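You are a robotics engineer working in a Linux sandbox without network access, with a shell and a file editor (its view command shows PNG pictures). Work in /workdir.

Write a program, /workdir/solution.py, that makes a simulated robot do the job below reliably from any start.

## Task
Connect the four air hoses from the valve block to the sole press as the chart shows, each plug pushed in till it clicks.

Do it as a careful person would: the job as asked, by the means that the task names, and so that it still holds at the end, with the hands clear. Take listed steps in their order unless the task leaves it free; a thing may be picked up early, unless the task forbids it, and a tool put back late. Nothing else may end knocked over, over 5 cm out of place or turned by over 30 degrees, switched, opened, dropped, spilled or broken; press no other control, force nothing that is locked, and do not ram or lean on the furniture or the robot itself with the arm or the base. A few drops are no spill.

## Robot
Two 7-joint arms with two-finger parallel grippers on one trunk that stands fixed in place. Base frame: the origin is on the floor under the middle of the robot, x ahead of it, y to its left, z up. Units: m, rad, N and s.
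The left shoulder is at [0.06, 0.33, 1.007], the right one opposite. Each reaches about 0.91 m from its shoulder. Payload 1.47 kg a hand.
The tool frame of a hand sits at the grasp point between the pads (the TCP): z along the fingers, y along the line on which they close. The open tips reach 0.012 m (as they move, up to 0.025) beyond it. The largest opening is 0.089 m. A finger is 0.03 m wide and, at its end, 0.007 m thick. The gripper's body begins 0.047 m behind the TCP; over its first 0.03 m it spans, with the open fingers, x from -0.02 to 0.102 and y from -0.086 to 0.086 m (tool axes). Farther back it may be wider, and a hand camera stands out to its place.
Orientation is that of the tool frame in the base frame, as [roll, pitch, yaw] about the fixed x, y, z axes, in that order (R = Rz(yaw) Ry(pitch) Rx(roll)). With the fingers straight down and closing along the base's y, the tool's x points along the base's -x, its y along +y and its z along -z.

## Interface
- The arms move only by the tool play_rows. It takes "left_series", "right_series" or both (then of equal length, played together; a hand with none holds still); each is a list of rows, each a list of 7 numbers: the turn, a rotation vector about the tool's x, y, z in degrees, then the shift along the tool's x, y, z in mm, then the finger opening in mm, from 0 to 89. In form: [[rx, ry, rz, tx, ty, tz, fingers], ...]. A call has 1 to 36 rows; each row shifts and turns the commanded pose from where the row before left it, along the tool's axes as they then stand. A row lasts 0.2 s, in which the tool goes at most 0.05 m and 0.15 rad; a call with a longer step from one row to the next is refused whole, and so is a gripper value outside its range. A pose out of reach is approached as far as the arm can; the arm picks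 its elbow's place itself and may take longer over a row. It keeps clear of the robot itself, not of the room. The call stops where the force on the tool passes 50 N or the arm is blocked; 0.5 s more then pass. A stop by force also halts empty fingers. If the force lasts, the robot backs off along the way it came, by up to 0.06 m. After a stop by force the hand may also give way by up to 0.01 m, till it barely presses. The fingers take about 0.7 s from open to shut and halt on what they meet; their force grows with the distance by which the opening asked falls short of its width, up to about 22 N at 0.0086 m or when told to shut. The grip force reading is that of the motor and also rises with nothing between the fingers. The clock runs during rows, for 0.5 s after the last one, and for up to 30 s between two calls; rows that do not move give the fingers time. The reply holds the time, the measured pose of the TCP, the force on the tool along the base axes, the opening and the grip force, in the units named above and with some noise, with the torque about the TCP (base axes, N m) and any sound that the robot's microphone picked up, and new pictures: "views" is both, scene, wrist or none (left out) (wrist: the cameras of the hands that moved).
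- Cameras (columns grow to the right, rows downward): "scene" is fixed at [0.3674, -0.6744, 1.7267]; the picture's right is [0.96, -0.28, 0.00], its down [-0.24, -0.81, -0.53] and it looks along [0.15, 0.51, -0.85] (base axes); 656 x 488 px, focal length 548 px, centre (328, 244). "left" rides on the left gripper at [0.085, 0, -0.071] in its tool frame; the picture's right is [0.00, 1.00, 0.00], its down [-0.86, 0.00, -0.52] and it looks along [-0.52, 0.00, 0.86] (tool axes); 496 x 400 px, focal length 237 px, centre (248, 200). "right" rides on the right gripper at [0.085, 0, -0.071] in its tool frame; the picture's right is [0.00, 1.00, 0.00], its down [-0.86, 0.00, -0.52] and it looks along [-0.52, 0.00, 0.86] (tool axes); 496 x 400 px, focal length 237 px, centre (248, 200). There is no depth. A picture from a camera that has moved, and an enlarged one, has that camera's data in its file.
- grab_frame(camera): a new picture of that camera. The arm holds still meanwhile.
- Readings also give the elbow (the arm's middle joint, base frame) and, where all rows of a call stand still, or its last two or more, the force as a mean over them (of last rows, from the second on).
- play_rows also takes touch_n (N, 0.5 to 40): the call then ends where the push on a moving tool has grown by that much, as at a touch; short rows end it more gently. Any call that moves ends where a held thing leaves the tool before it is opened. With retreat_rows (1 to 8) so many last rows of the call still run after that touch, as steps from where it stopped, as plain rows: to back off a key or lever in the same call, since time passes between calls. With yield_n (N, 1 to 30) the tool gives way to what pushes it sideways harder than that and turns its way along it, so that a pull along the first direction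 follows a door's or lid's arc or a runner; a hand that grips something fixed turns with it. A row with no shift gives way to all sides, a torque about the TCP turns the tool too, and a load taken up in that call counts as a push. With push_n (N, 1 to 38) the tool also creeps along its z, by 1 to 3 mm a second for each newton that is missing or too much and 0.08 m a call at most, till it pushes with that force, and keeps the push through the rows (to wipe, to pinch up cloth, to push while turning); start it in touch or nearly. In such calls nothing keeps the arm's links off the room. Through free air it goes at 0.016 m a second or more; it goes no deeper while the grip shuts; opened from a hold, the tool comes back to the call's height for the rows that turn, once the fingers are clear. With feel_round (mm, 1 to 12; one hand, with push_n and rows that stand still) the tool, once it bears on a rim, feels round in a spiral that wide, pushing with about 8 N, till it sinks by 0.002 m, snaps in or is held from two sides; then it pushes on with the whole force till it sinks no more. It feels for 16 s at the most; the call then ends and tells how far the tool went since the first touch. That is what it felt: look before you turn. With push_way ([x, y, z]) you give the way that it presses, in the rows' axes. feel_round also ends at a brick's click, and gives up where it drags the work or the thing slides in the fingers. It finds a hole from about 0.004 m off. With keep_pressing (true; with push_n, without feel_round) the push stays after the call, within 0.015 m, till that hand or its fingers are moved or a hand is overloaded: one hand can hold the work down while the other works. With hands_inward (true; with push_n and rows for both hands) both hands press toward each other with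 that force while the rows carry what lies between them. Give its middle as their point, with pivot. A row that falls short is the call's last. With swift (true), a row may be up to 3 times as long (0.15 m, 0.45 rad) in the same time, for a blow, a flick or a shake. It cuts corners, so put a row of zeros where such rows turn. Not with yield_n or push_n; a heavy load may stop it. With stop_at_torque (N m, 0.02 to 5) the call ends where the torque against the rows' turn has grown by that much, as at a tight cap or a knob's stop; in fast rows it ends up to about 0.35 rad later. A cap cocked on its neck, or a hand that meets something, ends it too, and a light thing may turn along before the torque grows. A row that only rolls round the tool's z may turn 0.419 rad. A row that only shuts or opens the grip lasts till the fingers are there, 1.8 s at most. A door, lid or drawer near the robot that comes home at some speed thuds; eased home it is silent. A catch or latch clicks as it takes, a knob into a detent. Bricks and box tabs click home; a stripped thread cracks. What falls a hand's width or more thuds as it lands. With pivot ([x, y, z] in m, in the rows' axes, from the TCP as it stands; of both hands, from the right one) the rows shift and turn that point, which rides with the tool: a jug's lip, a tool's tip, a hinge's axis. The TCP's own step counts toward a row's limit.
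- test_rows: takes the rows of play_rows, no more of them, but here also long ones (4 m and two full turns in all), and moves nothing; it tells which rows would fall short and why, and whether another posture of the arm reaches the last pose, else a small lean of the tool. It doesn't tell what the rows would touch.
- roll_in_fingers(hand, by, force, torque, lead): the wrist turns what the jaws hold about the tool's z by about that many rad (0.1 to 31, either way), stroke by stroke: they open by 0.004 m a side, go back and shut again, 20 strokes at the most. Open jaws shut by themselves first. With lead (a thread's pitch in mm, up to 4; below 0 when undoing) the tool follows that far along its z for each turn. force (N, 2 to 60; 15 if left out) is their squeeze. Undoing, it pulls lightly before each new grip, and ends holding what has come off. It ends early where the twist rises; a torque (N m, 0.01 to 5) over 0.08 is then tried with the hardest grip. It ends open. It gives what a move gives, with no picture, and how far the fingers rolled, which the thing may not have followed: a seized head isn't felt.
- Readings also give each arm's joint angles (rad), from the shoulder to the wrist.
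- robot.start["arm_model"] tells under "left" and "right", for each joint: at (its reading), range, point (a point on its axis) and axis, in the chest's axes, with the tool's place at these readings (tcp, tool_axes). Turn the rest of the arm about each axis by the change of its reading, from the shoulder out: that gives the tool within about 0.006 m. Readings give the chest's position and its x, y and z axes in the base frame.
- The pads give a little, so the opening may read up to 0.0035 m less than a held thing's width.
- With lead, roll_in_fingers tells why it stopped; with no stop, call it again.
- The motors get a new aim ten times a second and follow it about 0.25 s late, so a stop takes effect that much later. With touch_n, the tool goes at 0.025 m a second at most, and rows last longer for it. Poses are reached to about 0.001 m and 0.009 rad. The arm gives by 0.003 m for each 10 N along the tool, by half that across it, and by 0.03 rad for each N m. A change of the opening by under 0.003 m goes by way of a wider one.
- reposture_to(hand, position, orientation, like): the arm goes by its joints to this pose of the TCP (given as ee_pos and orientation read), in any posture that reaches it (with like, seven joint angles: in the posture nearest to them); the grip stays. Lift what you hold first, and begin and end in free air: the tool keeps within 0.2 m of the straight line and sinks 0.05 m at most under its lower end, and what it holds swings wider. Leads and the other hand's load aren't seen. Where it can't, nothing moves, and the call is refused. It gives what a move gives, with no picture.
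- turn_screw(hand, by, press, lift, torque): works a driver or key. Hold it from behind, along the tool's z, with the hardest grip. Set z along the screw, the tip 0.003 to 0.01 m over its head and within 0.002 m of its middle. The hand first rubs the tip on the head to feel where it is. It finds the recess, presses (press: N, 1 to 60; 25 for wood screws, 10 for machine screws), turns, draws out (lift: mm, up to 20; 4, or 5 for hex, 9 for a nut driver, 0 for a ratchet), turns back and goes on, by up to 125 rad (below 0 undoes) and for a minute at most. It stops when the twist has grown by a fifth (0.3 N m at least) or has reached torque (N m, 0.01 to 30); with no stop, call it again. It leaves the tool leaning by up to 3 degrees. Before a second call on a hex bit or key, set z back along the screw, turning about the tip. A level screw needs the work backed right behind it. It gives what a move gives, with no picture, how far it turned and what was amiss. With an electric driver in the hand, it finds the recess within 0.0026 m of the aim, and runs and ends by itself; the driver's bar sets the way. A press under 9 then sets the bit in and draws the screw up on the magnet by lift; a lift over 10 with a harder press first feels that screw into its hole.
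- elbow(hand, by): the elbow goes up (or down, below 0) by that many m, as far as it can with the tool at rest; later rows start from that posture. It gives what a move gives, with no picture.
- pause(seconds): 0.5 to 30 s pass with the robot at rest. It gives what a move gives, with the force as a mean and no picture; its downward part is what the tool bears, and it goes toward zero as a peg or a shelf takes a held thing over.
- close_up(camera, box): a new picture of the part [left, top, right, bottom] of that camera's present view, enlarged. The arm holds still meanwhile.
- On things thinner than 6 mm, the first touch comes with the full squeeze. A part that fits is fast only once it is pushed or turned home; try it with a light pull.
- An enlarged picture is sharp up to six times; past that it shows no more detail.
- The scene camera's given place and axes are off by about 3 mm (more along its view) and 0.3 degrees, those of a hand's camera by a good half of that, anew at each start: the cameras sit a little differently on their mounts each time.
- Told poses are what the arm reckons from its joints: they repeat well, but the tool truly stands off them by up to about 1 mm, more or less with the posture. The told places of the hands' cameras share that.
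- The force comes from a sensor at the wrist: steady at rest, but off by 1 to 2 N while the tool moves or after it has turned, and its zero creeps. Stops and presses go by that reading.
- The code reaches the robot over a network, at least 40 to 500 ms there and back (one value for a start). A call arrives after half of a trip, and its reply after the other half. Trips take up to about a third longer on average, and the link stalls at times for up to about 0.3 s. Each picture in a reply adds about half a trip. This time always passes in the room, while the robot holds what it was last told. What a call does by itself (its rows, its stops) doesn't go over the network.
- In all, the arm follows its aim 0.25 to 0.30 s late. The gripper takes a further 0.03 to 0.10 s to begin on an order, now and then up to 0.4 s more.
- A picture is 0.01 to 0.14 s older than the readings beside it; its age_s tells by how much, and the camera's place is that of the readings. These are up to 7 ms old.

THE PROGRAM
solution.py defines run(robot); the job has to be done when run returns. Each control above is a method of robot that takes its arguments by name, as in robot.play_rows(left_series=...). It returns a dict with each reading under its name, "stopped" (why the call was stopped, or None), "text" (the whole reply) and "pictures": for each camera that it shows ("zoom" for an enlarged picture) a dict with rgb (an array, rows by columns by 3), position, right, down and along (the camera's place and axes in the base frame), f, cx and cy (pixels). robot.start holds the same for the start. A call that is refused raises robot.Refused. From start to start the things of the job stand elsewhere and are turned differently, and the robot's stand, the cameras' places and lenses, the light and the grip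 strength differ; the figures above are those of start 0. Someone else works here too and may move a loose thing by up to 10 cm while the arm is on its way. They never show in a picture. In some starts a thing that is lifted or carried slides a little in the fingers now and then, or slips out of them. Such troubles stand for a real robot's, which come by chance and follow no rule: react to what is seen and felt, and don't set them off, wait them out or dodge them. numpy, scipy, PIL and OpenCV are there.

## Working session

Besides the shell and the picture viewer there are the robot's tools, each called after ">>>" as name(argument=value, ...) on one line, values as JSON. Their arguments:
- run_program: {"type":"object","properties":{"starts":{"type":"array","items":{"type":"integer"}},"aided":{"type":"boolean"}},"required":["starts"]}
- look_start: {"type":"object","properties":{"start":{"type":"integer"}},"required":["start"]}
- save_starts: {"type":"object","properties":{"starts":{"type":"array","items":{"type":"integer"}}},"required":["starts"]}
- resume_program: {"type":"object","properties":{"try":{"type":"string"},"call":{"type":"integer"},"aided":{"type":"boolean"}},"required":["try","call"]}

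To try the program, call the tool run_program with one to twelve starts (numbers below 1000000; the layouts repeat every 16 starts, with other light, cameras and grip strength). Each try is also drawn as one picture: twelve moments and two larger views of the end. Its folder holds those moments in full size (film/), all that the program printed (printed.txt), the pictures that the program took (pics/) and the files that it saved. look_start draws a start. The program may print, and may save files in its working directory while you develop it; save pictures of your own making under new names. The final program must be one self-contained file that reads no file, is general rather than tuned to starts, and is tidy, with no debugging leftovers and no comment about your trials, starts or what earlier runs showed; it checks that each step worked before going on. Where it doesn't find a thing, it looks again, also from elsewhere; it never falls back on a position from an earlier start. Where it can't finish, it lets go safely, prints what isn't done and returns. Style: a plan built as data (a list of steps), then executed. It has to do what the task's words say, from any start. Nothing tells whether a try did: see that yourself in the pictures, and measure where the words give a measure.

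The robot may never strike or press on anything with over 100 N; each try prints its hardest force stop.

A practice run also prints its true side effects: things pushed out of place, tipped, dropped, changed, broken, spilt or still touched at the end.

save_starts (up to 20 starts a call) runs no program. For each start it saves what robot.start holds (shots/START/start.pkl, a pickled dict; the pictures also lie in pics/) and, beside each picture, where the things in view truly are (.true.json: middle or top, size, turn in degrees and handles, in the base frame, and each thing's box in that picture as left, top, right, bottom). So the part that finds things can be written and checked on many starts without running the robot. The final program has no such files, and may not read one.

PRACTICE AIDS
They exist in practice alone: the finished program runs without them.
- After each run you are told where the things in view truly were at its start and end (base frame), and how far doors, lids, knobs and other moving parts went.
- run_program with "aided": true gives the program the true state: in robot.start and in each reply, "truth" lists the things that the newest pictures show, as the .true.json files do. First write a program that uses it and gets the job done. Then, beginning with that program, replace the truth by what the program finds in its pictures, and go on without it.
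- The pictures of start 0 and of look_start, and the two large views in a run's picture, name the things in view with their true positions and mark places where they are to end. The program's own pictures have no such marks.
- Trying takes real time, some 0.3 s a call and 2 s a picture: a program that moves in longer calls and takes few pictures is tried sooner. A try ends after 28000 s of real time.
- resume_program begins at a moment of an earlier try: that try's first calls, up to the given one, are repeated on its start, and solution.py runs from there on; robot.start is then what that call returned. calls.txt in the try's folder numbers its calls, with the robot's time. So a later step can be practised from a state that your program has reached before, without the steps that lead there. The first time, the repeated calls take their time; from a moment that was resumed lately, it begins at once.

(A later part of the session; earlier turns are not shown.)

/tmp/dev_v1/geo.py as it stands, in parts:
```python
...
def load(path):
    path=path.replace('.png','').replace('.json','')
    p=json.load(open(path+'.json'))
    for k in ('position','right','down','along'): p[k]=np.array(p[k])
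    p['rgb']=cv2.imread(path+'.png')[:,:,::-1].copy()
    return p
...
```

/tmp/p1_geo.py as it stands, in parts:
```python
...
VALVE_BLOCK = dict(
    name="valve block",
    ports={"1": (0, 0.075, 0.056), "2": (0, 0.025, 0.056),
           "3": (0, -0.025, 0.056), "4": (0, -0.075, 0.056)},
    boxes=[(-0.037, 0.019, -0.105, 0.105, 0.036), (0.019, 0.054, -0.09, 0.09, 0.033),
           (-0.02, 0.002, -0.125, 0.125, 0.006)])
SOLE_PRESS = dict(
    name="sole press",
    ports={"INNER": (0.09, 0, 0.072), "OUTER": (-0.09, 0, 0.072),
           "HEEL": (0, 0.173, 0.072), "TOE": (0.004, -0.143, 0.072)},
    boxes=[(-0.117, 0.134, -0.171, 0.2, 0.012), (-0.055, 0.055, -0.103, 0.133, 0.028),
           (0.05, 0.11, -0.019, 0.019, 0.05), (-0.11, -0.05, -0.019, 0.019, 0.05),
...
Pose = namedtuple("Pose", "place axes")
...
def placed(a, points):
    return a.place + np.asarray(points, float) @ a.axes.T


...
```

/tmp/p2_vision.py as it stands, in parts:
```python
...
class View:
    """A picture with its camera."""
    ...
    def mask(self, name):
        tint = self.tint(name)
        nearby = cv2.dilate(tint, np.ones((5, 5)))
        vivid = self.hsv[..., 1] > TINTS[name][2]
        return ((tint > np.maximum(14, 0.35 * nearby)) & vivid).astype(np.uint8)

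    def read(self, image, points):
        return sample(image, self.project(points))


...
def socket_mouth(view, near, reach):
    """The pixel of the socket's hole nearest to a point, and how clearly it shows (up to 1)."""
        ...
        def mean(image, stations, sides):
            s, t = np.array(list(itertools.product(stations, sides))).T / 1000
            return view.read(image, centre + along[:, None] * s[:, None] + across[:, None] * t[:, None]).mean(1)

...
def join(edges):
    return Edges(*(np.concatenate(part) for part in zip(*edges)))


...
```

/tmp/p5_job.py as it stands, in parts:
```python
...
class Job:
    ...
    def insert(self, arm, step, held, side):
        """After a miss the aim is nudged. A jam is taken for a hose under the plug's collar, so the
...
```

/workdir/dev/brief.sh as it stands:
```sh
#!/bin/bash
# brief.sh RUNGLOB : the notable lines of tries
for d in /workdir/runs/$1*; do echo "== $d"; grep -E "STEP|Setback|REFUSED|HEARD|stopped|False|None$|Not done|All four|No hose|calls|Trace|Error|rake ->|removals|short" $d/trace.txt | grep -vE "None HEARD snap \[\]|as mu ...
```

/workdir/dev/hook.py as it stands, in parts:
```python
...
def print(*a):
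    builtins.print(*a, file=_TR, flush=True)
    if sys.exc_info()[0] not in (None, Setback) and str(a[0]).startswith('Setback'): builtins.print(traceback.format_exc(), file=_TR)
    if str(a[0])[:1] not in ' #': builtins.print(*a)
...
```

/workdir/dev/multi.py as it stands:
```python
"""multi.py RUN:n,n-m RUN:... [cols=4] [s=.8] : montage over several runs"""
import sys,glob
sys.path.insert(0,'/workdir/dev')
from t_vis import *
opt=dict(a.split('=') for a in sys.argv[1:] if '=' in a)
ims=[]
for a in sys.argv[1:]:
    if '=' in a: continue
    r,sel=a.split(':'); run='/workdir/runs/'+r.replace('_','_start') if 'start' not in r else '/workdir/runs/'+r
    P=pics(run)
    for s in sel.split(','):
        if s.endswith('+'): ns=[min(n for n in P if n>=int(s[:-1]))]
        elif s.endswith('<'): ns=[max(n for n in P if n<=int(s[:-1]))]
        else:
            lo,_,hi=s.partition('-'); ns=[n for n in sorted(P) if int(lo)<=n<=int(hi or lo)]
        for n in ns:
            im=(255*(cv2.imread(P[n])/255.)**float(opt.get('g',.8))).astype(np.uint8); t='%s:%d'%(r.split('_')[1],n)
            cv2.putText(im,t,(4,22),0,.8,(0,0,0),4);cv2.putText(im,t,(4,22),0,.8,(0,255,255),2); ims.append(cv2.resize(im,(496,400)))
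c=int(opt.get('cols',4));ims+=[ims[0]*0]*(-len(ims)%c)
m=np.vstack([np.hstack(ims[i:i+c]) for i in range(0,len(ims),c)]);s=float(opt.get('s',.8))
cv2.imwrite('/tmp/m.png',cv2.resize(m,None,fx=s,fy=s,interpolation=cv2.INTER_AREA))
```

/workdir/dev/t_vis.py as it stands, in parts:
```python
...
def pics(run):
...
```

View /tmp/m.png

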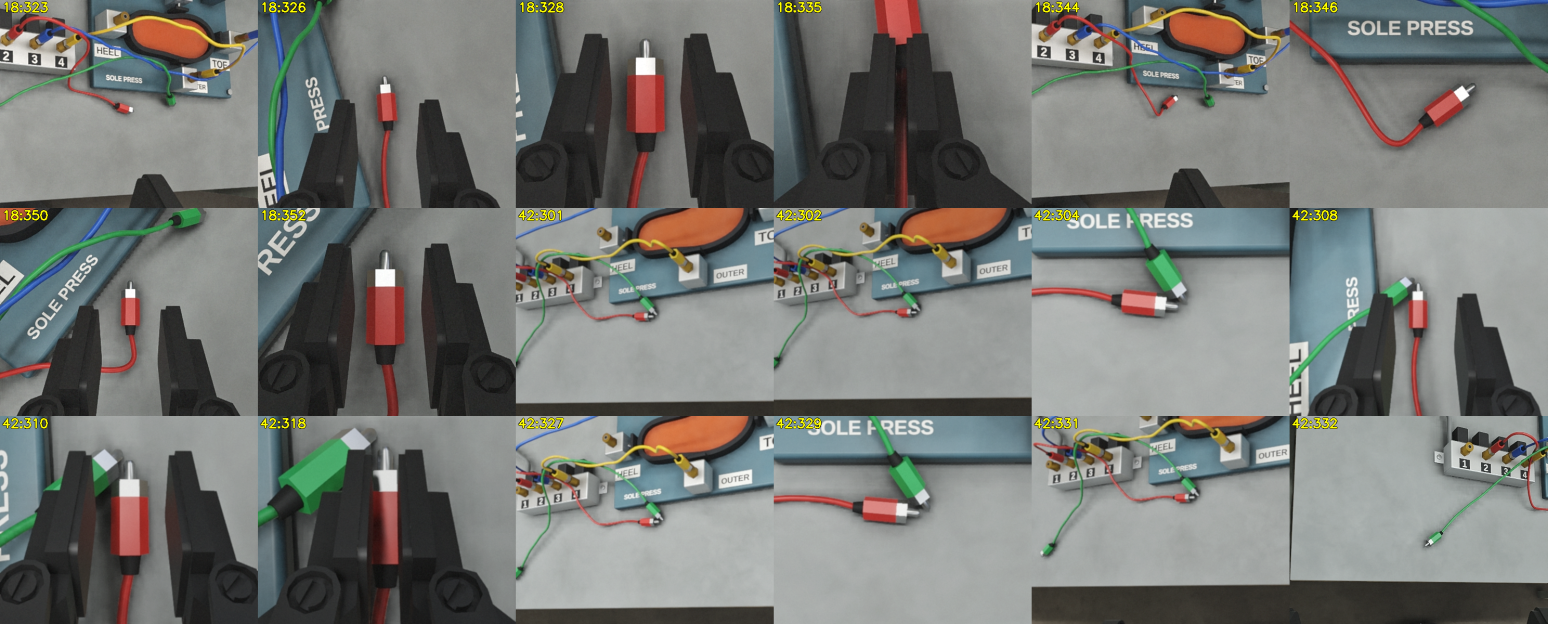

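```bash
cd /workdir; bash dev/brief.sh 026_start30 200 60; bash dev/brief.sh 026_start29 200 60;  sed -n '/#2[0-2][0-9] t=.*STEP/,/#3[4-9][0-9] t=.*STEP/p' runs/026_start30/trace.txt | grep -v "aim-pose\|supports" | cut -c1-200 | head -90
```

```text
== /workdir/runs/026_start30
#29 ('yellow','OUTER', #65 ('yellow','4', #66 ('yellow','4', 
  #73 t=101 removals -> [R(right c-0.8 l-88 s0), R(left c-0.8 l-88 s0), R(right c-0.8 l88 s0), R(left c-0.8 l88 s0)]
  #86 t=123 lay_down -> None
#90 ('yellow','4', 
  #97 t=147 removals -> [R(right c-0.6 l-88 s0), R(right c-0.6 l88 s0), R(left c-0.6 l88 s0), R(left c-0.6 l-88 s0)]
  #110 t=181 lay_down -> None
#114 ('yellow','4', #152 ('blue','TOE', #188 ('blue','3', #189 ('blue','3', 
  #196 t=330 removals -> [R(right c-1.1 l-88 s0), R(right c-1.1 l88 s0), R(left c-1.1 l88 s0), R(left c-1.1 l-88 s0)]
  #208 t=361 lay_down -> None
#212 ('blue','3', 
   #230 play_rows None HEARD thud []
#251 ('red','2', #293 ('red','HEEL', #297 ('red','HEEL', 
  #304 t=519 removals -> [R(right c1.1 l-70 s0), R(right c1.2 l-50 s0), R(right c1.4 l-70 s0), R(right c1.5 l-50 s0)]
Setback: there is no room for the hand at the red plug.
#312 ('red','HEEL', 
  #323 t=549 measure_plug red -> None
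  #345 t=587 draw_out -> False
Setback: no hand can get at the loose end of the red hose.
#345 ('red','HEEL', 
  #355 t=594 measure_plug red -> None
  #377 t=630 removals -> [R(left c-0.4 l88 s0), R(right c-0.3 l-88 s0), R(right c-0.3 l88 s0), R(left c-0.3 l70 s0)]
  #386 t=667 lay_down -> None
#390 ('red','HEEL', #427 ('green','1', #463 ('green','INNER', 
All four hoses are connected.
calls 507 clock 886.3 real 645
== /workdir/runs/026_start29
#30 ('yellow','OUTER', #66 ('yellow','4', #104 ('blue','3', #141 ('blue','TOE', #178 ('red','2', 
  #181 t=346 measure_plug red -> None
#218 ('red','HEEL', #253 ('green','INNER', #255 ('green','INNER', 
  #263 t=505 removals -> []
  #263 t=505 lay_aside -> False
  #263 t=505 removals -> []
  #263 t=505 lay_aside -> False
  #270 t=529 rake -> True
#274 ('green','INNER', 
  #282 t=560 removals -> [R(right c-1.1 l88 s0), R(left c-1.0 l88 s0), R(right c-0.9 l-70 s0), R(right c-0.8 l-88 s0)]
  #294 t=595 lay_down -> None
#298 ('green','INNER', #343 ('green','1', #344 ('green','1', 
  #348 t=720 removals -> [R(left c-0.1 l88 s0), R(left c-0.0 l-70 s0), R(left c0.2 l-50 s0), R(left c0.2 l-70 s0)]
Setback: there is no room for the hand at the green plug.
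#354 ('green','1', 
  #358 t=746 removals -> [R(left c0.7 l-50 s0), R(left c0.9 l-50 s0), R(left c1.0 l-50 s0), R(left c1.2 l-50 s0)]
Setback: there is no room for the hand at the green plug.
#364 ('green','1', 
  #375 t=796 rake -> True
#379 ('green','1', 
  #390 t=835 draw_out -> False
   #424 REFUSED reposture_to it found no way there; nothing moved
   #424 REFUSED reposture_to it found no way there; nothing moved
   #424 REFUSED reposture_to it found no way there; nothing moved
All four hoses are connected.
calls 430 clock 926.8 real 639
#212 t=379 STEP ('blue', '3', 'TOE')
  #215 t=383 measure_plug blue -> P([0.412  0.0227 0.7489] z=[-0.187  0.982  0.015] room 1.000)
  #216 t=387 find_plugs blue -> [P([0.412  0.0227 0.7489] z=[-0.187  0.982  0.015] room 1.000)]
  #216 t=387 best_routes -> [R(left c1.3 l45 s110), R(right c1.4 l45 s170)]
  #219 t=394 measure_plug blue -> P([0.4123 0.0219 0.7485] z=[-0.186  0.982  0.015] room 1.000)
  #221 t=396 measure_plug blue -> P([0.4125 0.0218 0.7483] z=[-0.187  0.982  0.003] room 1.000)
   #225 play_rows stopped in row 16 (left hand): the force on the tool changed by as much as was asked; the commanded pose now lies on the row's line, as far along as the tool got  []
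   #227 grip left 0 [0.4129 0.0174 0.769 ] w 0.0161 20.9 q [ 0.94  0.86 -0.06  1.44 -0.3   1.58  2.76]
  #228 t=406 measure_held -> P([-0.0116 -0.0002  0.0178] z=[0.703 0.002 0.712])
   #230 play_rows None HEARD thud []
  #232 t=412 measure_held -> P([-0.0135 -0.0002  0.0186] z=[ 0.709 -0.002  0.705])
     socket [0.6041 0.0901 0.797 ] 0.83
  #234 t=414 measure_held -> P([-0.013  -0.0004  0.0182] z=[ 0.711 -0.     0.703])
     socket [0.6039 0.0902 0.7971] 0.63
  #234 t=414 line_up -> [[0.6039 0.0902 0.7971], P([-0.013  -0.0004  0.0182] z=[ 0.711 -0.     0.703])]
   #245 play_rows None HEARD snap []
  #247 t=431 push -> True
  #247 t=431 push_home -> home
  #247 t=431 plug_in -> True
   #248 grip left 0.024 [0.597  0.1106 0.8209] w 0.024 0.0 q [0.13 0.44 0.12 2.06 1.34 0.61 1.01]
#251 t=447 STEP ('red', '2', 'HEEL')
  #259 t=447 find_plugs red -> [P([0.5246 0.2542 0.7478] z=[-0.035  0.999  0.   ] room 1.000)]
  #259 t=447 best_routes -> [R(left c1.0 l45 s120)]
  #262 t=455 measure_plug red -> P([0.5254 0.2565 0.7484] z=[0.035 0.999 0.012] room 1.000)
  #264 t=458 measure_plug red -> P([0.5254 0.2567 0.748 ] z=[0.036 0.999 0.005] room 1.000)
   #268 play_rows stopped in row 16 (left hand): the force on the tool changed by as much as was asked; the commanded pose now lies on the row's line, as far along as the tool got  []
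   #270 grip left 0 [0.5252 0.2529 0.7692] w 0.0161 21.4 q [ 0.53  0.58 -0.08  1.96 -0.75  1.12  2.51]
  #271 t=467 measure_held -> P([-0.0122 -0.0003  0.0178] z=[ 0.703 -0.006  0.711])
  #275 t=474 measure_held -> P([-0.0139 -0.0006  0.0179] z=[ 0.711 -0.008  0.703])
     socket [0.6036 0.1405 0.7974] 0.91
  #277 t=475 measure_held -> P([-0.014  -0.0007  0.0178] z=[ 0.708 -0.007  0.706])
     socket [0.6036 0.1403 0.7972] 0.7
  #277 t=475 line_up -> [[0.6036 0.1403 0.7972], P([-0.014  -0.0007  0.0178] z=[ 0.708 -0.007  0.706])]
   #287 play_rows None HEARD snap []
  #289 t=491 push -> True
  #289 t=491 push_home -> home
  #289 t=491 plug_in -> True
   #290 grip left 0.024 [0.5927 0.16   0.8195] w 0.0235 0.1 q [-0.04  0.38  0.24  2.16  1.45  0.5   0.96]
#293 t=507 STEP ('red', 'HEEL', '2')
  #296 t=510 measure_plug red -> P([ 0.5903 -0.1303  0.7669] z=[ 0.523 -0.852  0.022] room 1.000)
  #297 t=513 find_plugs red -> [P([ 0.5903 -0.1303  0.7669] z=[ 0.523 -0.852  0.022] room 1.000)]
  #297 t=513 best_routes -> []
  #297 t=513 plug_in -> False
#297 t=513 STEP ('red', 'HEEL', '2')
  #300 t=516 measure_plug red -> P([ 0.5904 -0.1304  0.7666] z=[ 0.522 -0.853  0.025] room 1.000)
  #301 t=519 find_plugs red -> [P([ 0.5904 -0.1304  0.7666] z=[ 0.522 -0.853  0.025] room 1.000)]
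  #301 t=519 best_routes -> []
  #301 t=519 plug_in -> False
  #304 t=519 rests -> [P([ 0.4312 -0.0489  0.7487] z=[-0.262 -0.965 -0.   ]), P([ 0.4212 -0.0489  0.7487] z=[-0.276 -0.961 -0.   ]), P([ 0.4512 -0.0489  0.7487] z=[-0.233 -0.972 -0.   ])]
  #304 t=519 removals -> [R(right c1.1 l-70 s0), R(right c1.2 l-50 s0), R(right c1.4 l-70 s0), R(right c1.5 l-50 s0)]
  #307 t=526 measure_plug red -> P([ 0.5907 -0.1303  0.7657] z=[ 0.526 -0.85   0.04 ] room 1.000)
  #309 t=529 measure_plug red -> P([ 0.5904 -0.1301  0.7653] z=[ 0.527 -0.85  -0.007] room 1.000)
Setback: there is no room for the hand at the red plug.
#312 t=543 STEP ('red', 'HEEL', '2')
  #323 t=549 measure_plug red -> None
  #338 t=575 find_plugs red -> []
  #345 t=587 draw_out -> False
Setback: no hand can get at the loose end of the red hose.
#345 t=587 STEP ('red', 'HEEL', '2')
```

```bash
cd /workdir; python dev/multi.py 026_30:213-214,252-254,294-324,339-386 cols=7 s=.45
```

```text
(no output)
```

View /tmp/m.png

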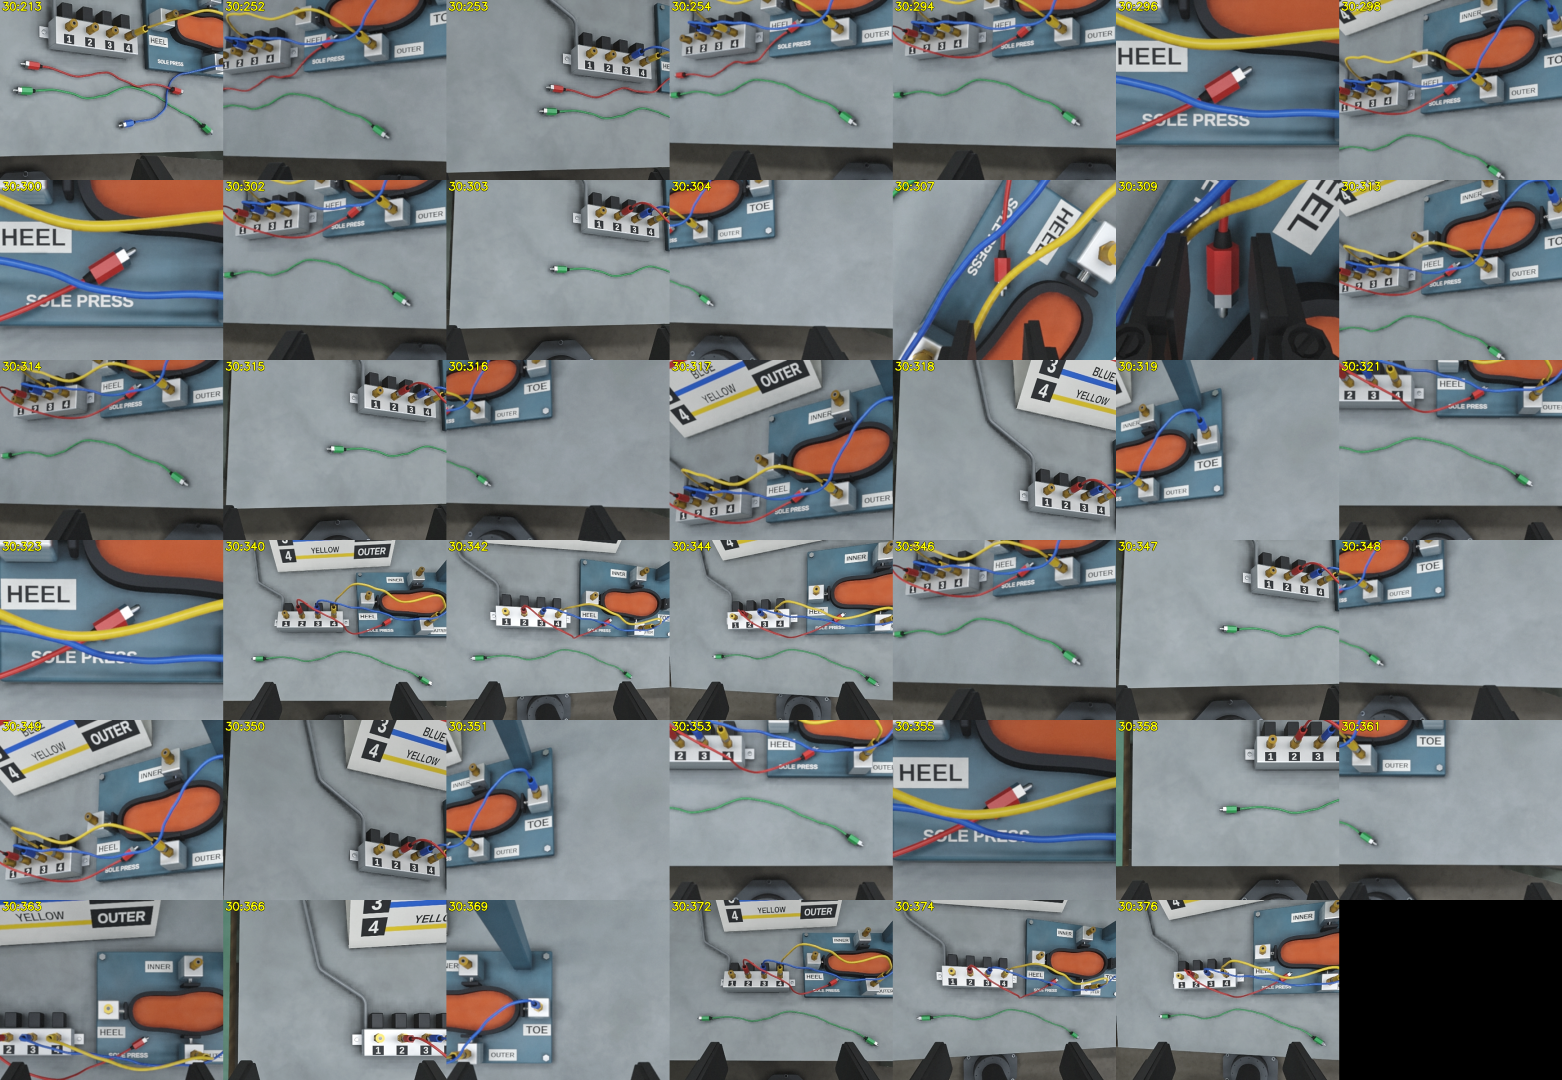

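```bash
cd /workdir; python dev/multi.py 026_42:28-31,58-59,100,125,149,189,226,263,301 cols=4 s=.8
```

```text
(no output)
```

View /tmp/m.png

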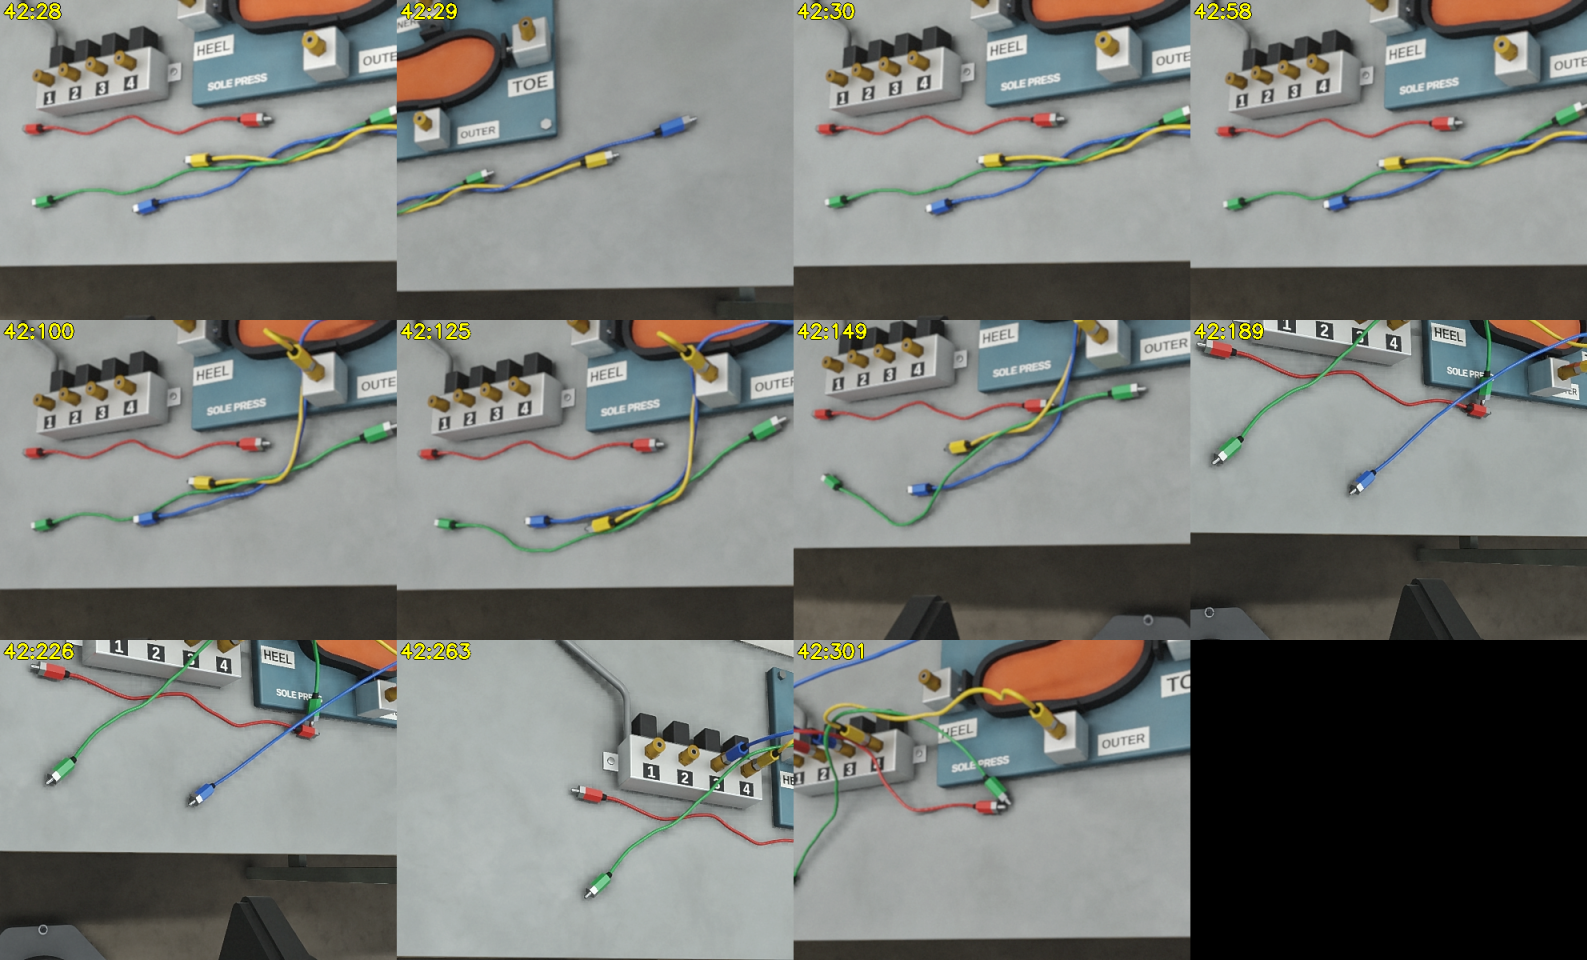

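```bash
cd /workdir; sed -n '/#100 t=.*STEP/,/#188 t=.*STEP/p' runs/026_start42/trace.txt | grep -v "aim-pose\|supports" | cut -c1-180;  sed -n '/#151 t=.*STEP/,/#244 t=.*STEP/p' runs/025_start18/trace.txt | grep -v "aim-pose\|supports\|rests\|removals" | cut -c1-150;  sed -n '/#66 t=.*STEP/,/#114 t=.*STEP/p' runs/026_start30/trace.txt | grep -v "aim-pose\|supports\|rests\|removals" | cut -c1-150; python dev/multi.py 026_42:103,110,112,127,134,136,151 025_18:154,161,163,176,183,185,200,207,209,223,230,232,247 026_30:69,76,78,93,100,102,117 cols=7 s=.45
```

```text
#100 t=166 STEP ('yellow', '4', 'OUTER')
  #103 t=170 measure_plug yellow -> P([ 0.5261 -0.0597  0.7506] z=[0.124 0.992 0.012] room 0.009)
  #104 t=173 find_plugs yellow -> [P([ 0.5261 -0.0597  0.7506] z=[0.124 0.992 0.012] room 0.009)]
  #104 t=173 plug_in -> False
  #107 t=173 rests -> [P([ 0.4682 -0.0717  0.7466] z=[-0.259  0.966 -0.   ]), P([ 0.4685 -0.1117  0.7466] z=[-0.331  0.944 -0.   ]), P([ 0.5378 -0.0112  0.7466] z=[-0.106  0.994 -0
  #107 t=173 removals -> [R(right c-1.1 l-88 s0), R(left c-1.1 l-88 s0), R(right c-1.1 l88 s0), R(left c-1.1 l88 s0)]
  #110 t=181 measure_plug yellow -> P([ 0.5254 -0.06    0.7491] z=[0.127 0.992 0.012] room 0.010)
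  #112 t=183 measure_plug yellow -> P([ 0.525  -0.0593  0.7473] z=[ 0.128  0.992 -0.005] room 0.010)
   #118 grip right 0 [ 0.5252 -0.0594  0.7693] w 0.016 27.9 q [ 0.52  0.52  0.02  1.93 -0.06  0.72  2.28]
   #120 play_rows stopped in row 24 (right hand): the force on the tool changed by as much as was asked; the commanded pose now lies on the row's line, as far along as the tool got
  #120 t=205 lay_down -> None
  #120 t=205 lay_aside -> True
   #121 grip right 0.024 [ 0.4687 -0.0725  0.7737] w 0.024 0.0 q [ 0.5   0.37  0.07  2.18 -0.11  0.61  1.97]
#124 t=223 STEP ('yellow', '4', 'OUTER')
  #127 t=226 measure_plug yellow -> P([ 0.4741 -0.0705  0.7517] z=[-0.192  0.98   0.056] room 0.008)
  #128 t=230 find_plugs yellow -> [P([ 0.4741 -0.0705  0.7517] z=[-0.192  0.98   0.056] room 0.008)]
  #128 t=230 plug_in -> False
  #131 t=230 rests -> [P([ 0.5278 -0.0113  0.7466] z=[-0.119  0.993 -0.   ]), P([ 0.5178 -0.0114  0.7466] z=[-0.132  0.991 -0.   ]), P([ 0.5378 -0.0112  0.7466] z=[-0.106  0.994 -0
  #131 t=230 removals -> [R(left c-1.1 l-88 s0), R(left c-1.1 l88 s0), R(right c-1.1 l-88 s0), R(right c-1.1 l88 s0)]
  #134 t=236 measure_plug yellow -> P([ 0.4736 -0.0692  0.7507] z=[-0.181  0.981  0.062] room 0.009)
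  #136 t=239 measure_plug yellow -> P([ 0.4735 -0.0694  0.7497] z=[-0.179  0.974  0.135] room 0.009)
   #142 grip left 0 [ 0.4745 -0.0724  0.7722] w 0.0141 28.0 q [ 0.79  0.66 -0.01  1.67 -0.07  0.89 -0.56]
   #144 play_rows stopped in row 24 (left hand): the force on the tool changed by as much as was asked; the commanded pose now lies on the row's line, as far along as the tool got 
  #144 t=260 lay_down -> None
  #144 t=260 lay_aside -> True
   #145 grip left 0.024 [ 0.5281 -0.0113  0.7726] w 0.024 0.0 q [ 0.59  0.6   0.04  1.8   0.02  0.71 -0.84]
#148 t=277 STEP ('yellow', '4', 'OUTER')
  #151 t=280 measure_plug yellow -> P([ 0.5254 -0.0116  0.753 ] z=[-0.086  0.996 -0.01 ] room 0.024)
  #152 t=284 find_plugs yellow -> [P([ 0.5254 -0.0116  0.753 ] z=[-0.086  0.996 -0.01 ] room 0.024)]
  #152 t=284 best_routes -> [R(right c1.3 l45 s160), R(left c2.4 l45 s150)]
  #155 t=288 measure_plug yellow -> P([ 0.5243 -0.012   0.7557] z=[-0.085  0.993 -0.078] room 0.025)
  #157 t=291 measure_plug yellow -> P([ 0.5244 -0.0102  0.7489] z=[-0.083  0.996  0.021] room 1.000)
   #161 play_rows stopped in row 16 (right hand): the force on the tool changed by as much as was asked; the commanded pose now lies on the row's line, as far along as the tool got
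   #163 grip right 0 [ 0.5248 -0.0142  0.7685] w 0.0154 27.8 q [ 0.16  0.59  0.26  2.    1.18  0.69 -2.31]
  #164 t=301 measure_held -> P([-0.0116 -0.0001  0.0167] z=[ 0.701 -0.001  0.713])
  #168 t=309 measure_held -> P([-0.0125 -0.0007  0.0179] z=[0.702 0.014 0.712])
     socket [0.6528 0.0399 0.7942] 0.88
  #170 t=310 measure_held -> P([-0.0131 -0.0003  0.0178] z=[0.694 0.008 0.72 ])
     socket [0.6524 0.0401 0.7944] 0.7
  #170 t=310 line_up -> [[0.6524 0.0401 0.7944], P([-0.0131 -0.0003  0.0178] z=[0.694 0.008 0.72 ])]
   #182 play_rows None HEARD snap []
  #184 t=329 push -> True
  #184 t=329 push_home -> home
  #184 t=329 plug_in -> True
   #185 grip right 0.024 [0.6329 0.0463 0.8183] w 0.0237 0.1 q [ 0.97  0.77 -0.32  1.6  -0.86  0.62 -1.36]
#188 t=345 STEP ('blue', 'TOE', '3')
#151 t=246 STEP ('blue', '3', 'TOE')
  #154 t=251 measure_plug blue -> P([0.4056 0.2234 0.7516] z=[-0.103  0.994 -0.025] room 0.008)
  #155 t=255 find_plugs blue -> [P([0.4056 0.2234 0.7516] z=[-0.103  0.994 -0.025] room 0.008)]
  #155 t=255 plug_in -> False
  #161 t=261 measure_plug blue -> P([0.4062 0.2217 0.7529] z=[-0.089  0.995 -0.053] room 0.008)
  #163 t=264 measure_plug blue -> P([0.4061 0.2179 0.7557] z=[-0.095  0.995 -0.026] room 0.008)
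   #169 grip left 0 [0.4073 0.2174 0.7801] w 0.0 18.9 q [ 0.31  0.04 -0.01  2.65  0.12  0.44 -1.28]
Setback: the left fingers shut on nothing.
   #170 grip left 0.024 [0.4065 0.2187 0.7781] w 0.0242 0.0 q [ 0.3   0.04 -0.01  2.65  0.15  0.44 -1.3 ]
#173 t=290 STEP ('blue', '3', 'TOE')
  #176 t=294 measure_plug blue -> P([0.4029 0.224  0.7514] z=[-0.091  0.996 -0.023] room 0.010)
  #177 t=298 find_plugs blue -> [P([0.4029 0.224  0.7514] z=[-0.091  0.996 -0.023] room 0.010)]
  #183 t=305 measure_plug blue -> P([0.4036 0.2228 0.7499] z=[-0.09   0.996 -0.027] room 0.010)
  #185 t=307 measure_plug blue -> P([0.4033 0.2227 0.7496] z=[-0.088  0.995 -0.034] room 0.010)
   #191 grip left 0 [0.4066 0.1912 0.767 ] w 0.0035 25.0 q [ 0.36  0.1   0.01  2.63  0.17  0.38 -1.26]
   #193 play_rows stopped in row 25 (left hand): the force on the tool changed by as much as was asked; the commanded pose now lies on the row's line,
  #193 t=331 lay_down -> None
  #193 t=331 lay_aside -> True
   #194 grip left 0.024 [0.3757 0.1471 0.7672] w 0.0238 0.2 q [ 0.4   0.08  0.12  2.65  0.04  0.39 -0.92]
#197 t=348 STEP ('blue', '3', 'TOE')
  #200 t=352 measure_plug blue -> P([0.3808 0.1837 0.7508] z=[-0.035  0.997 -0.066] room 0.010)
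  #201 t=357 find_plugs blue -> [P([0.3808 0.1837 0.7508] z=[-0.035  0.997 -0.066] room 0.010)]
  #201 t=357 plug_in -> False
  #207 t=365 measure_plug blue -> P([0.3804 0.1841 0.7526] z=[-0.037  0.999  0.015] room 0.010)
  #209 t=367 measure_plug blue -> P([0.3804 0.1832 0.7499] z=[-0.035  0.999 -0.037] room 0.010)
   #214 grip left 0 [0.3805 0.1843 0.7728] w 0.0144 24.7 q [0.36 0.03 0.06 2.68 0.   0.43 2.03]
   #216 play_rows stopped in row 24 (left hand): the force on the tool changed by as much as was asked; the commanded pose now lies on the row's line,
  #216 t=388 lay_down -> None
  #216 t=388 lay_aside -> True
   #217 grip left 0.024 [0.4205 0.179  0.7747] w 0.0238 0.1 q [ 0.33  0.14  0.07  2.52 -0.08  0.5   2.19]
#220 t=406 STEP ('blue', '3', 'TOE')
  #223 t=410 measure_plug blue -> P([0.4262 0.1809 0.7513] z=[0.006 0.999 0.039] room 0.012)
  #224 t=414 find_plugs blue -> [P([0.4262 0.1809 0.7513] z=[0.006 0.999 0.039] room 0.012)]
  #224 t=414 plug_in -> False
  #230 t=422 measure_plug blue -> P([0.4273 0.179  0.7505] z=[ 0.016  1.    -0.013] room 0.011)
  #232 t=424 measure_plug blue -> P([0.4269 0.1792 0.7499] z=[ 0.013  1.    -0.012] room 0.011)
   #238 grip right 0 [0.4268 0.1795 0.7727] w 0.014 24.8 q [ 0.93  0.75  0.02  1.54  0.01  0.83 -0.62]
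   #240 play_rows stopped in row 25 (right hand): the force on the tool changed by as much as was asked; the commanded pose now lies on the row's line
  #240 t=446 lay_down -> None
  #240 t=446 lay_aside -> True
   #241 grip right 0.024 [0.3717 0.1205 0.7725] w 0.0246 0.1 q [ 0.87  0.52  0.1   1.95 -0.02  0.65 -0.8 ]
#244 t=463 STEP ('blue', '3', 'TOE')
#66 t=94 STEP ('yellow', '4', 'OUTER')
  #69 t=98 measure_plug yellow -> P([0.525  0.0165 0.7496] z=[-0.164  0.986  0.009] room 0.011)
  #70 t=101 find_plugs yellow -> [P([0.525  0.0165 0.7496] z=[-0.164  0.986  0.009] room 0.011)]
  #70 t=101 plug_in -> False
  #76 t=109 measure_plug yellow -> P([0.5261 0.0149 0.7507] z=[-0.158  0.987  0.01 ] room 0.012)
  #78 t=111 measure_plug yellow -> P([0.5266 0.0145 0.7494] z=[-0.162  0.985  0.067] room 0.011)
   #84 grip right 0 [0.527  0.0139 0.7754] w 0.0108 20.8 q [0.6  0.6  0.03 1.79 0.02 0.73 2.02]
   #85 play_rows stopped in row 1 (right hand): the force on the tool changed by as much as was asked; the commanded pose now lies on the row's line, 
  #86 t=123 lay_down -> None
  #86 t=123 lay_aside -> True
   #87 grip right 0.024 [0.5261 0.014  0.7789] w 0.024 0.0 q [ 0.63  0.6   0.01  1.77 -0.01  0.77  2.05]
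#90 t=141 STEP ('yellow', '4', 'OUTER')
  #93 t=144 measure_plug yellow -> P([0.5251 0.0182 0.7496] z=[-0.16   0.987 -0.009] room 0.011)
  #94 t=147 find_plugs yellow -> [P([0.5251 0.0182 0.7496] z=[-0.16   0.987 -0.009] room 0.011)]
  #100 t=155 measure_plug yellow -> P([0.5265 0.0162 0.7517] z=[-0.155  0.988 -0.015] room 0.011)
  #102 t=157 measure_plug yellow -> P([0.5263 0.0166 0.7499] z=[-0.155  0.988 -0.025] room 0.011)
   #106 play_rows stopped in row 15 (right hand): the force on the tool changed by as much as was asked; the commanded pose now lies on the row's line
   #108 grip right 0 [ 0.5316 -0.0147  0.7677] w 0.0036 21.0 q [ 0.62  0.61 -0.02  1.79 -0.06  0.77  2.07]
   #110 play_rows stopped in row 25 (right hand): the force on the tool changed by as much as was asked; the commanded pose now lies on the row's line
  #110 t=181 lay_down -> None
  #110 t=181 lay_aside -> True
   #111 grip right 0.024 [ 0.4376 -0.06    0.7662] w 0.0235 0.1 q [ 0.64  0.34 -0.    2.26 -0.06  0.56  2.05]
#114 t=200 STEP ('yellow', '4', 'OUTER')
```

View /tmp/m.png

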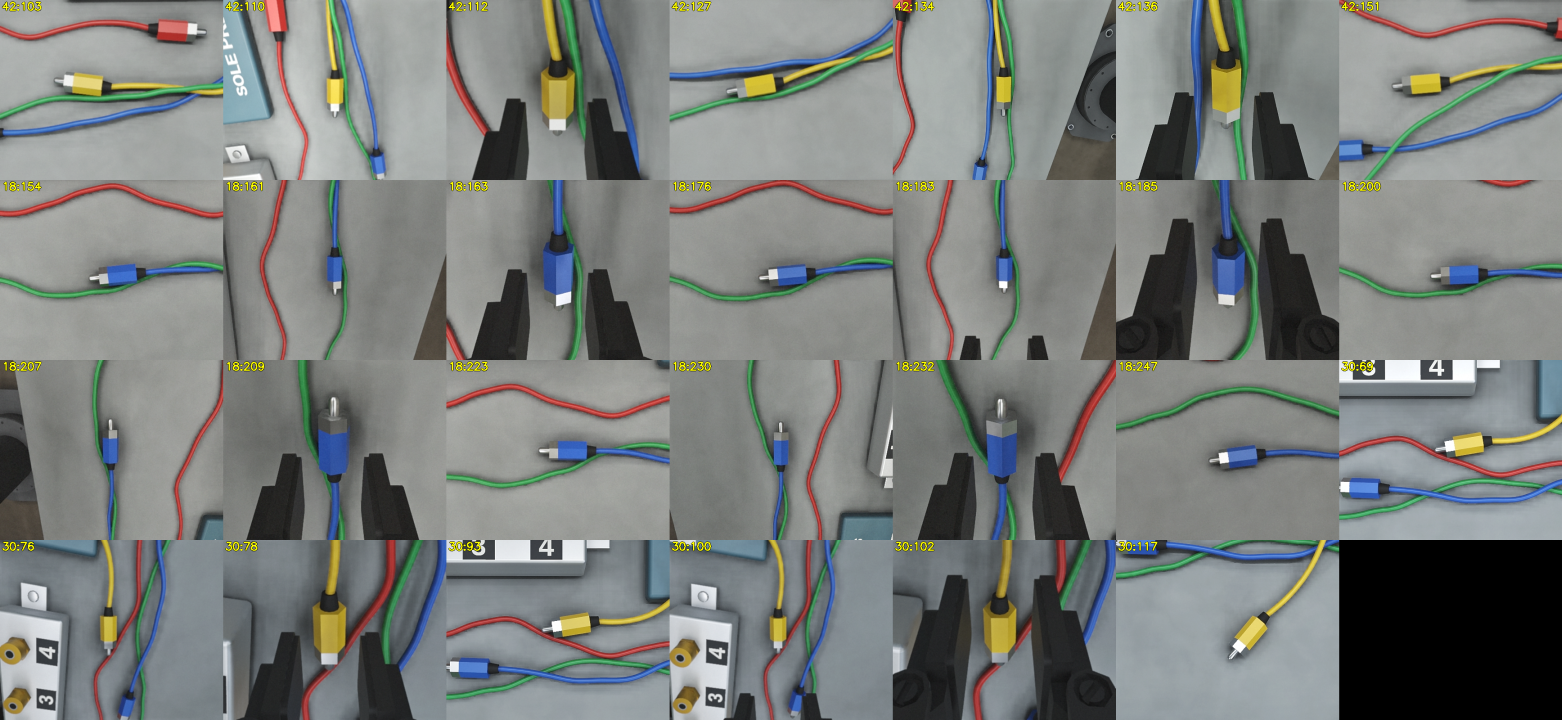

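```bash
cd /workdir; cat > dev/t_insp.py <<'E'
import sys; sys.path.insert(0,'dev')
from t_vis import *
import re
C={'1':'green','2':'red','3':'blue','4':'yellow','HEEL':'red','TOE':'blue','OUTER':'yellow','INNER':'green'}
for run in sorted(sum((glob.glob('/workdir/runs/%s*'%a) for a in sys.argv[1:]),[])):
    txt=open(run+'/trace.txt').read()
    if not 'inspect' in txt: continue
    log=pickle.load(open(glob.glob(run+'/**/log.pkl',recursive=True)[0],'rb'));st=[e for e in log if e[0]=='state'][0]
    P=pics(run)
    for m in re.finditer(r'#(\d+) t=\d+ inspect',txt):
        n=int(m.group(1))
        for k in [k for k in P if n-11<k<=n]:
            p=load(P[k]);best=None
            for F,pose in zip((VALVE_BLOCK,SOLE_PRESS),st[2]):
                pose=Pose(*pose)
                if abs(p['position'][1]-pose.place[1])>.12 or p['position'][2]<1.05: continue
                v=View(p,*st[4][0 if pose.place[1]>0 else 1]);out=[]
                for name,q in F['ports'].items():
                    q=placed(pose,q)
                    sh=[v.read(v.mask(C[name]),q+np.array([[(0,y,z) for z in np.linspace(a,b,8)] for y in(-.004,0,.004)])).mean(1).max() for a,b in((.013,.027),(.018,.03))]
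                    out.append('%s %.2f/%.2f/%.2f'%(name[0],*sh,socket_mouth(v,q,-.006)[1]))
                print(run[-11:],k,' | '.join(out))
E
OMP_NUM_THREADS=1 python dev/t_insp.py 017 025 026
```

```text
017_start11 361 1 1.00/1.00/0.01 | 2 1.00/1.00/0.03 | 3 1.00/1.00/0.02 | 4 1.00/1.00/0.28
017_start11 364 I 1.00/1.00/0.15 | O 1.00/1.00/0.33 | H 1.00/1.00/0.03 | T 1.00/1.00/0.00
017_start12 353 1 1.00/1.00/0.02 | 2 1.00/1.00/0.01 | 3 1.00/1.00/0.03 | 4 1.00/0.82/0.40
017_start12 356 I 1.00/1.00/0.09 | O 1.00/1.00/0.38 | H 1.00/0.94/0.02 | T 1.00/0.99/0.00
017_start13 462 1 1.00/1.00/0.00 | 2 1.00/1.00/0.00 | 3 1.00/1.00/0.00 | 4 0.71/0.60/0.21
017_start13 465 I 0.00/0.00/0.18 | O 1.00/1.00/0.36 | H 1.00/1.00/0.01 | T 1.00/1.00/0.00
017_start13 520 1 1.00/0.99/0.00 | 2 1.00/1.00/0.00 | 3 1.00/1.00/0.00 | 4 0.98/0.98/0.22
017_start13 523 I 0.00/0.00/0.18 | O 1.00/1.00/0.42 | H 1.00/1.00/0.01 | T 1.00/1.00/0.00
017_start13 565 1 1.00/1.00/0.00 | 2 1.00/1.00/0.00 | 3 1.00/1.00/0.00 | 4 0.92/1.00/0.21
017_start13 568 I 1.00/1.00/0.16 | O 0.88/0.78/0.44 | H 1.00/1.00/0.01 | T 1.00/1.00/0.00
017_start14 503 1 1.00/1.00/0.01 | 2 1.00/1.00/0.00 | 3 1.00/1.00/0.00 | 4 0.70/0.43/0.46
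017_start14 505 1 1.00/1.00/0.02 | 2 1.00/1.00/0.03 | 3 1.00/1.00/0.01 | 4 1.00/0.97/0.17
017_start14 508 I 1.00/1.00/0.11 | O 1.00/1.00/0.39 | H 1.00/0.98/0.02 | T 1.00/1.00/0.00
017_start15 398 1 1.00/1.00/0.04 | 2 1.00/1.00/0.01 | 3 1.00/1.00/0.01 | 4 1.00/1.00/0.43
017_start15 401 I 1.00/0.96/0.18 | O 1.00/1.00/0.06 | H 1.00/1.00/0.01 | T 1.00/1.00/0.00
017_start22 353 1 1.00/1.00/0.04 | 2 1.00/0.98/0.03 | 3 1.00/1.00/0.06 | 4 1.00/0.84/0.28
017_start22 356 I 1.00/1.00/0.19 | O 1.00/1.00/0.35 | H 1.00/0.96/0.02 | T 1.00/1.00/0.00
017_start25 326 1 1.00/1.00/0.01 | 2 1.00/1.00/0.01 | 3 1.00/1.00/0.00 | 4 1.00/1.00/0.46
017_start25 329 I 1.00/1.00/0.20 | O 1.00/1.00/0.42 | H 1.00/0.95/0.01 | T 1.00/0.99/0.00
017_start26 531 1 1.00/1.00/0.08 | 2 1.00/1.00/0.04 | 3 1.00/1.00/0.00 | 4 1.00/1.00/0.35
017_start26 534 I 1.00/1.00/0.27 | O 1.00/1.00/0.36 | H 0.00/0.00/0.16 | T 1.00/1.00/0.02
017_start26 670 1 1.00/1.00/0.05 | 2 1.00/1.00/0.04 | 3 1.00/1.00/0.03 | 4 0.50/0.79/0.18
017_start26 672 1 1.00/1.00/0.03 | 2 1.00/1.00/0.01 | 3 1.00/1.00/0.02 | 4 0.25/0.23/0.13
017_start26 674 1 1.00/1.00/0.02 | 2 1.00/1.00/0.00 | 3 1.00/1.00/0.00 | 4 0.60/0.67/0.31
017_start26 677 I 1.00/1.00/0.24 | O 1.00/1.00/0.32 | H 0.00/0.00/0.18 | T 1.00/1.00/0.03
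017_start26 741 1 1.00/1.00/0.04 | 2 1.00/1.00/0.04 | 3 1.00/1.00/0.02 | 4 0.43/0.67/0.19
017_start26 743 1 1.00/1.00/0.04 | 2 1.00/1.00/0.02 | 3 1.00/1.00/0.01 | 4 0.27/0.36/0.16
017_start26 745 1 1.00/1.00/0.03 | 2 1.00/1.00/0.00 | 3 1.00/1.00/0.00 | 4 0.81/0.75/0.35
017_start26 748 I 1.00/1.00/0.19 | O 1.00/1.00/0.30 | H 0.00/0.00/0.17 | T 1.00/1.00/0.02
025_start16 412 1 1.00/1.00/0.01 | 2 1.00/1.00/0.01 | 3 1.00/1.00/0.00 | 4 1.00/0.83/0.50
025_start16 415 I 1.00/1.00/0.18 | O 1.00/0.93/0.30 | H 1.00/1.00/0.00 | T 1.00/1.00/0.01
025_start17 334 1 1.00/0.99/0.02 | 2 1.00/1.00/0.05 | 3 1.00/1.00/0.02 | 4 1.00/1.00/0.16
025_start17 337 I 1.00/1.00/0.08 | O 1.00/1.00/0.55 | H 1.00/1.00/0.00 | T 1.00/0.97/0.00
025_start18 481 1 1.00/1.00/0.08 | 2 1.00/1.00/0.04 | 3 1.00/1.00/0.07 | 4 1.00/0.95/0.14
025_start18 484 I 1.00/1.00/0.14 | O 1.00/1.00/0.49 | H 1.00/0.98/0.38 | T 1.00/0.88/0.00
025_start19 393 1 1.00/1.00/0.01 | 2 1.00/1.00/0.06 | 3 1.00/1.00/0.02 | 4 1.00/0.97/0.23
025_start19 396 I 1.00/1.00/0.14 | O 1.00/1.00/0.03 | H 1.00/1.00/0.02 | T 1.00/1.00/0.01
025_start20 405 1 1.00/1.00/0.04 | 2 1.00/1.00/0.05 | 3 1.00/1.00/0.04 | 4 1.00/1.00/0.24
025_start20 408 I 1.00/0.99/0.06 | O 0.96/0.91/0.24 | H 1.00/0.99/0.00 | T 1.00/0.95/0.00
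025_start21 404 1 1.00/1.00/0.00 | 2 1.00/0.99/0.00 | 3 1.00/1.00/0.00 | 4 1.00/0.95/0.38
025_start21 407 I 1.00/1.00/0.22 | O 1.00/1.00/0.37 | H 1.00/1.00/0.34 | T 1.00/1.00/0.01
025_start23 425 1 1.00/1.00/0.00 | 2 1.00/1.00/0.00 | 3 1.00/0.87/0.02 | 4 1.00/1.00/0.40
025_start23 428 I 1.00/1.00/0.12 | O 1.00/1.00/0.48 | H 1.00/1.00/0.01 | T 1.00/0.96/0.00
025_start24 328 1 1.00/1.00/0.04 | 2 1.00/1.00/0.02 | 3 1.00/1.00/0.01 | 4 1.00/1.00/0.42
025_start24 331 I 1.00/1.00/0.31 | O 1.00/1.00/0.29 | H 1.00/1.00/0.01 | T 1.00/1.00/0.00
026_start27 375 1 1.00/1.00/0.02 | 2 1.00/1.00/0.04 | 3 1.00/1.00/0.04 | 4 1.00/0.99/0.37
026_start27 378 I 1.00/1.00/0.10 | O 1.00/1.00/0.40 | H 1.00/0.98/0.00 | T 1.00/1.00/0.01
026_start28 332 1 1.00/1.00/0.00 | 2 1.00/1.00/0.04 | 3 1.00/1.00/0.05 | 4 0.20/0.43/0.09
026_start28 335 1 1.00/1.00/0.02 | 2 1.00/1.00/0.04 | 3 1.00/1.00/0.04 | 4 0.24/0.48/0.19
026_start28 338 I 1.00/0.99/0.14 | O 0.81/0.58/0.51 | H 1.00/0.90/0.02 | T 1.00/1.00/0.00
026_start29 426 1 1.00/1.00/0.00 | 2 1.00/1.00/0.00 | 3 1.00/1.00/0.00 | 4 0.99/0.77/0.21
026_start29 429 I 1.00/0.96/0.12 | O 1.00/1.00/0.47 | H 1.00/0.96/0.01 | T 1.00/0.93/0.00
026_start30 503 1 1.00/1.00/0.03 | 2 1.00/1.00/0.03 | 3 1.00/1.00/0.00 | 4 1.00/1.00/0.38
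026_start30 506 I 1.00/1.00/0.25 | O 1.00/1.00/0.46 | H 1.00/1.00/0.00 | T 1.00/1.00/0.00
026_start31 377 1 1.00/1.00/0.03 | 2 1.00/1.00/0.04 | 3 1.00/1.00/0.01 | 4 1.00/0.81/0.21
026_start31 380 I 1.00/1.00/0.15 | O 1.00/1.00/0.31 | H 1.00/0.95/0.03 | T 1.00/0.94/0.00
026_start38 329 1 1.00/1.00/0.11 | 2 1.00/1.00/0.06 | 3 1.00/1.00/0.06 | 4 1.00/1.00/0.16
026_start38 332 I 1.00/1.00/0.25 | O 1.00/1.00/0.44 | H 1.00/1.00/0.03 | T 1.00/1.00/0.01
026_start41 327 1 1.00/1.00/0.02 | 2 1.00/1.00/0.03 | 3 1.00/1.00/0.03 | 4 1.00/1.00/0.29
026_start41 330 I 1.00/1.00/0.21 | O 1.00/1.00/0.35 | H 1.00/1.00/0.02 | T 1.00/1.00/0.01
026_start42 570 1 1.00/1.00/0.02 | 2 1.00/1.00/0.02 | 3 1.00/1.00/0.04 | 4 1.00/1.00/0.17
026_start42 573 I 1.00/1.00/0.25 | O 0.25/0.00/0.21 | H 1.00/1.00/0.00 | T 1.00/1.00/0.03
026_start42 575 I 1.00/1.00/0.25 | O 0.24/0.00/0.21 | H 1.00/1.00/0.04 | T 1.00/1.00/0.09
026_start42 577 I 1.00/0.98/0.07 | O 0.05/0.00/0.17 | H 1.00/0.83/0.00 | T 1.00/1.00/0.00
026_start42 577 I 1.00/0.98/0.07 | O 0.05/0.00/0.17 | H 1.00/0.83/0.00 | T 1.00/1.00/0.00
026_start42 580 1 1.00/1.00/0.03 | 2 1.00/1.00/0.03 | 3 1.00/1.00/0.05 | 4 1.00/1.00/0.17
026_start42 583 I 1.00/1.00/0.18 | O 0.25/0.00/0.20 | H 1.00/1.00/0.01 | T 1.00/1.00/0.02
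026_start42 585 I 1.00/1.00/0.31 | O 0.31/0.01/0.19 | H 1.00/1.00/0.03 | T 1.00/1.00/0.09
026_start42 587 I 1.00/1.00/0.09 | O 0.10/0.00/0.18 | H 1.00/0.86/0.00 | T 1.00/1.00/0.00
```

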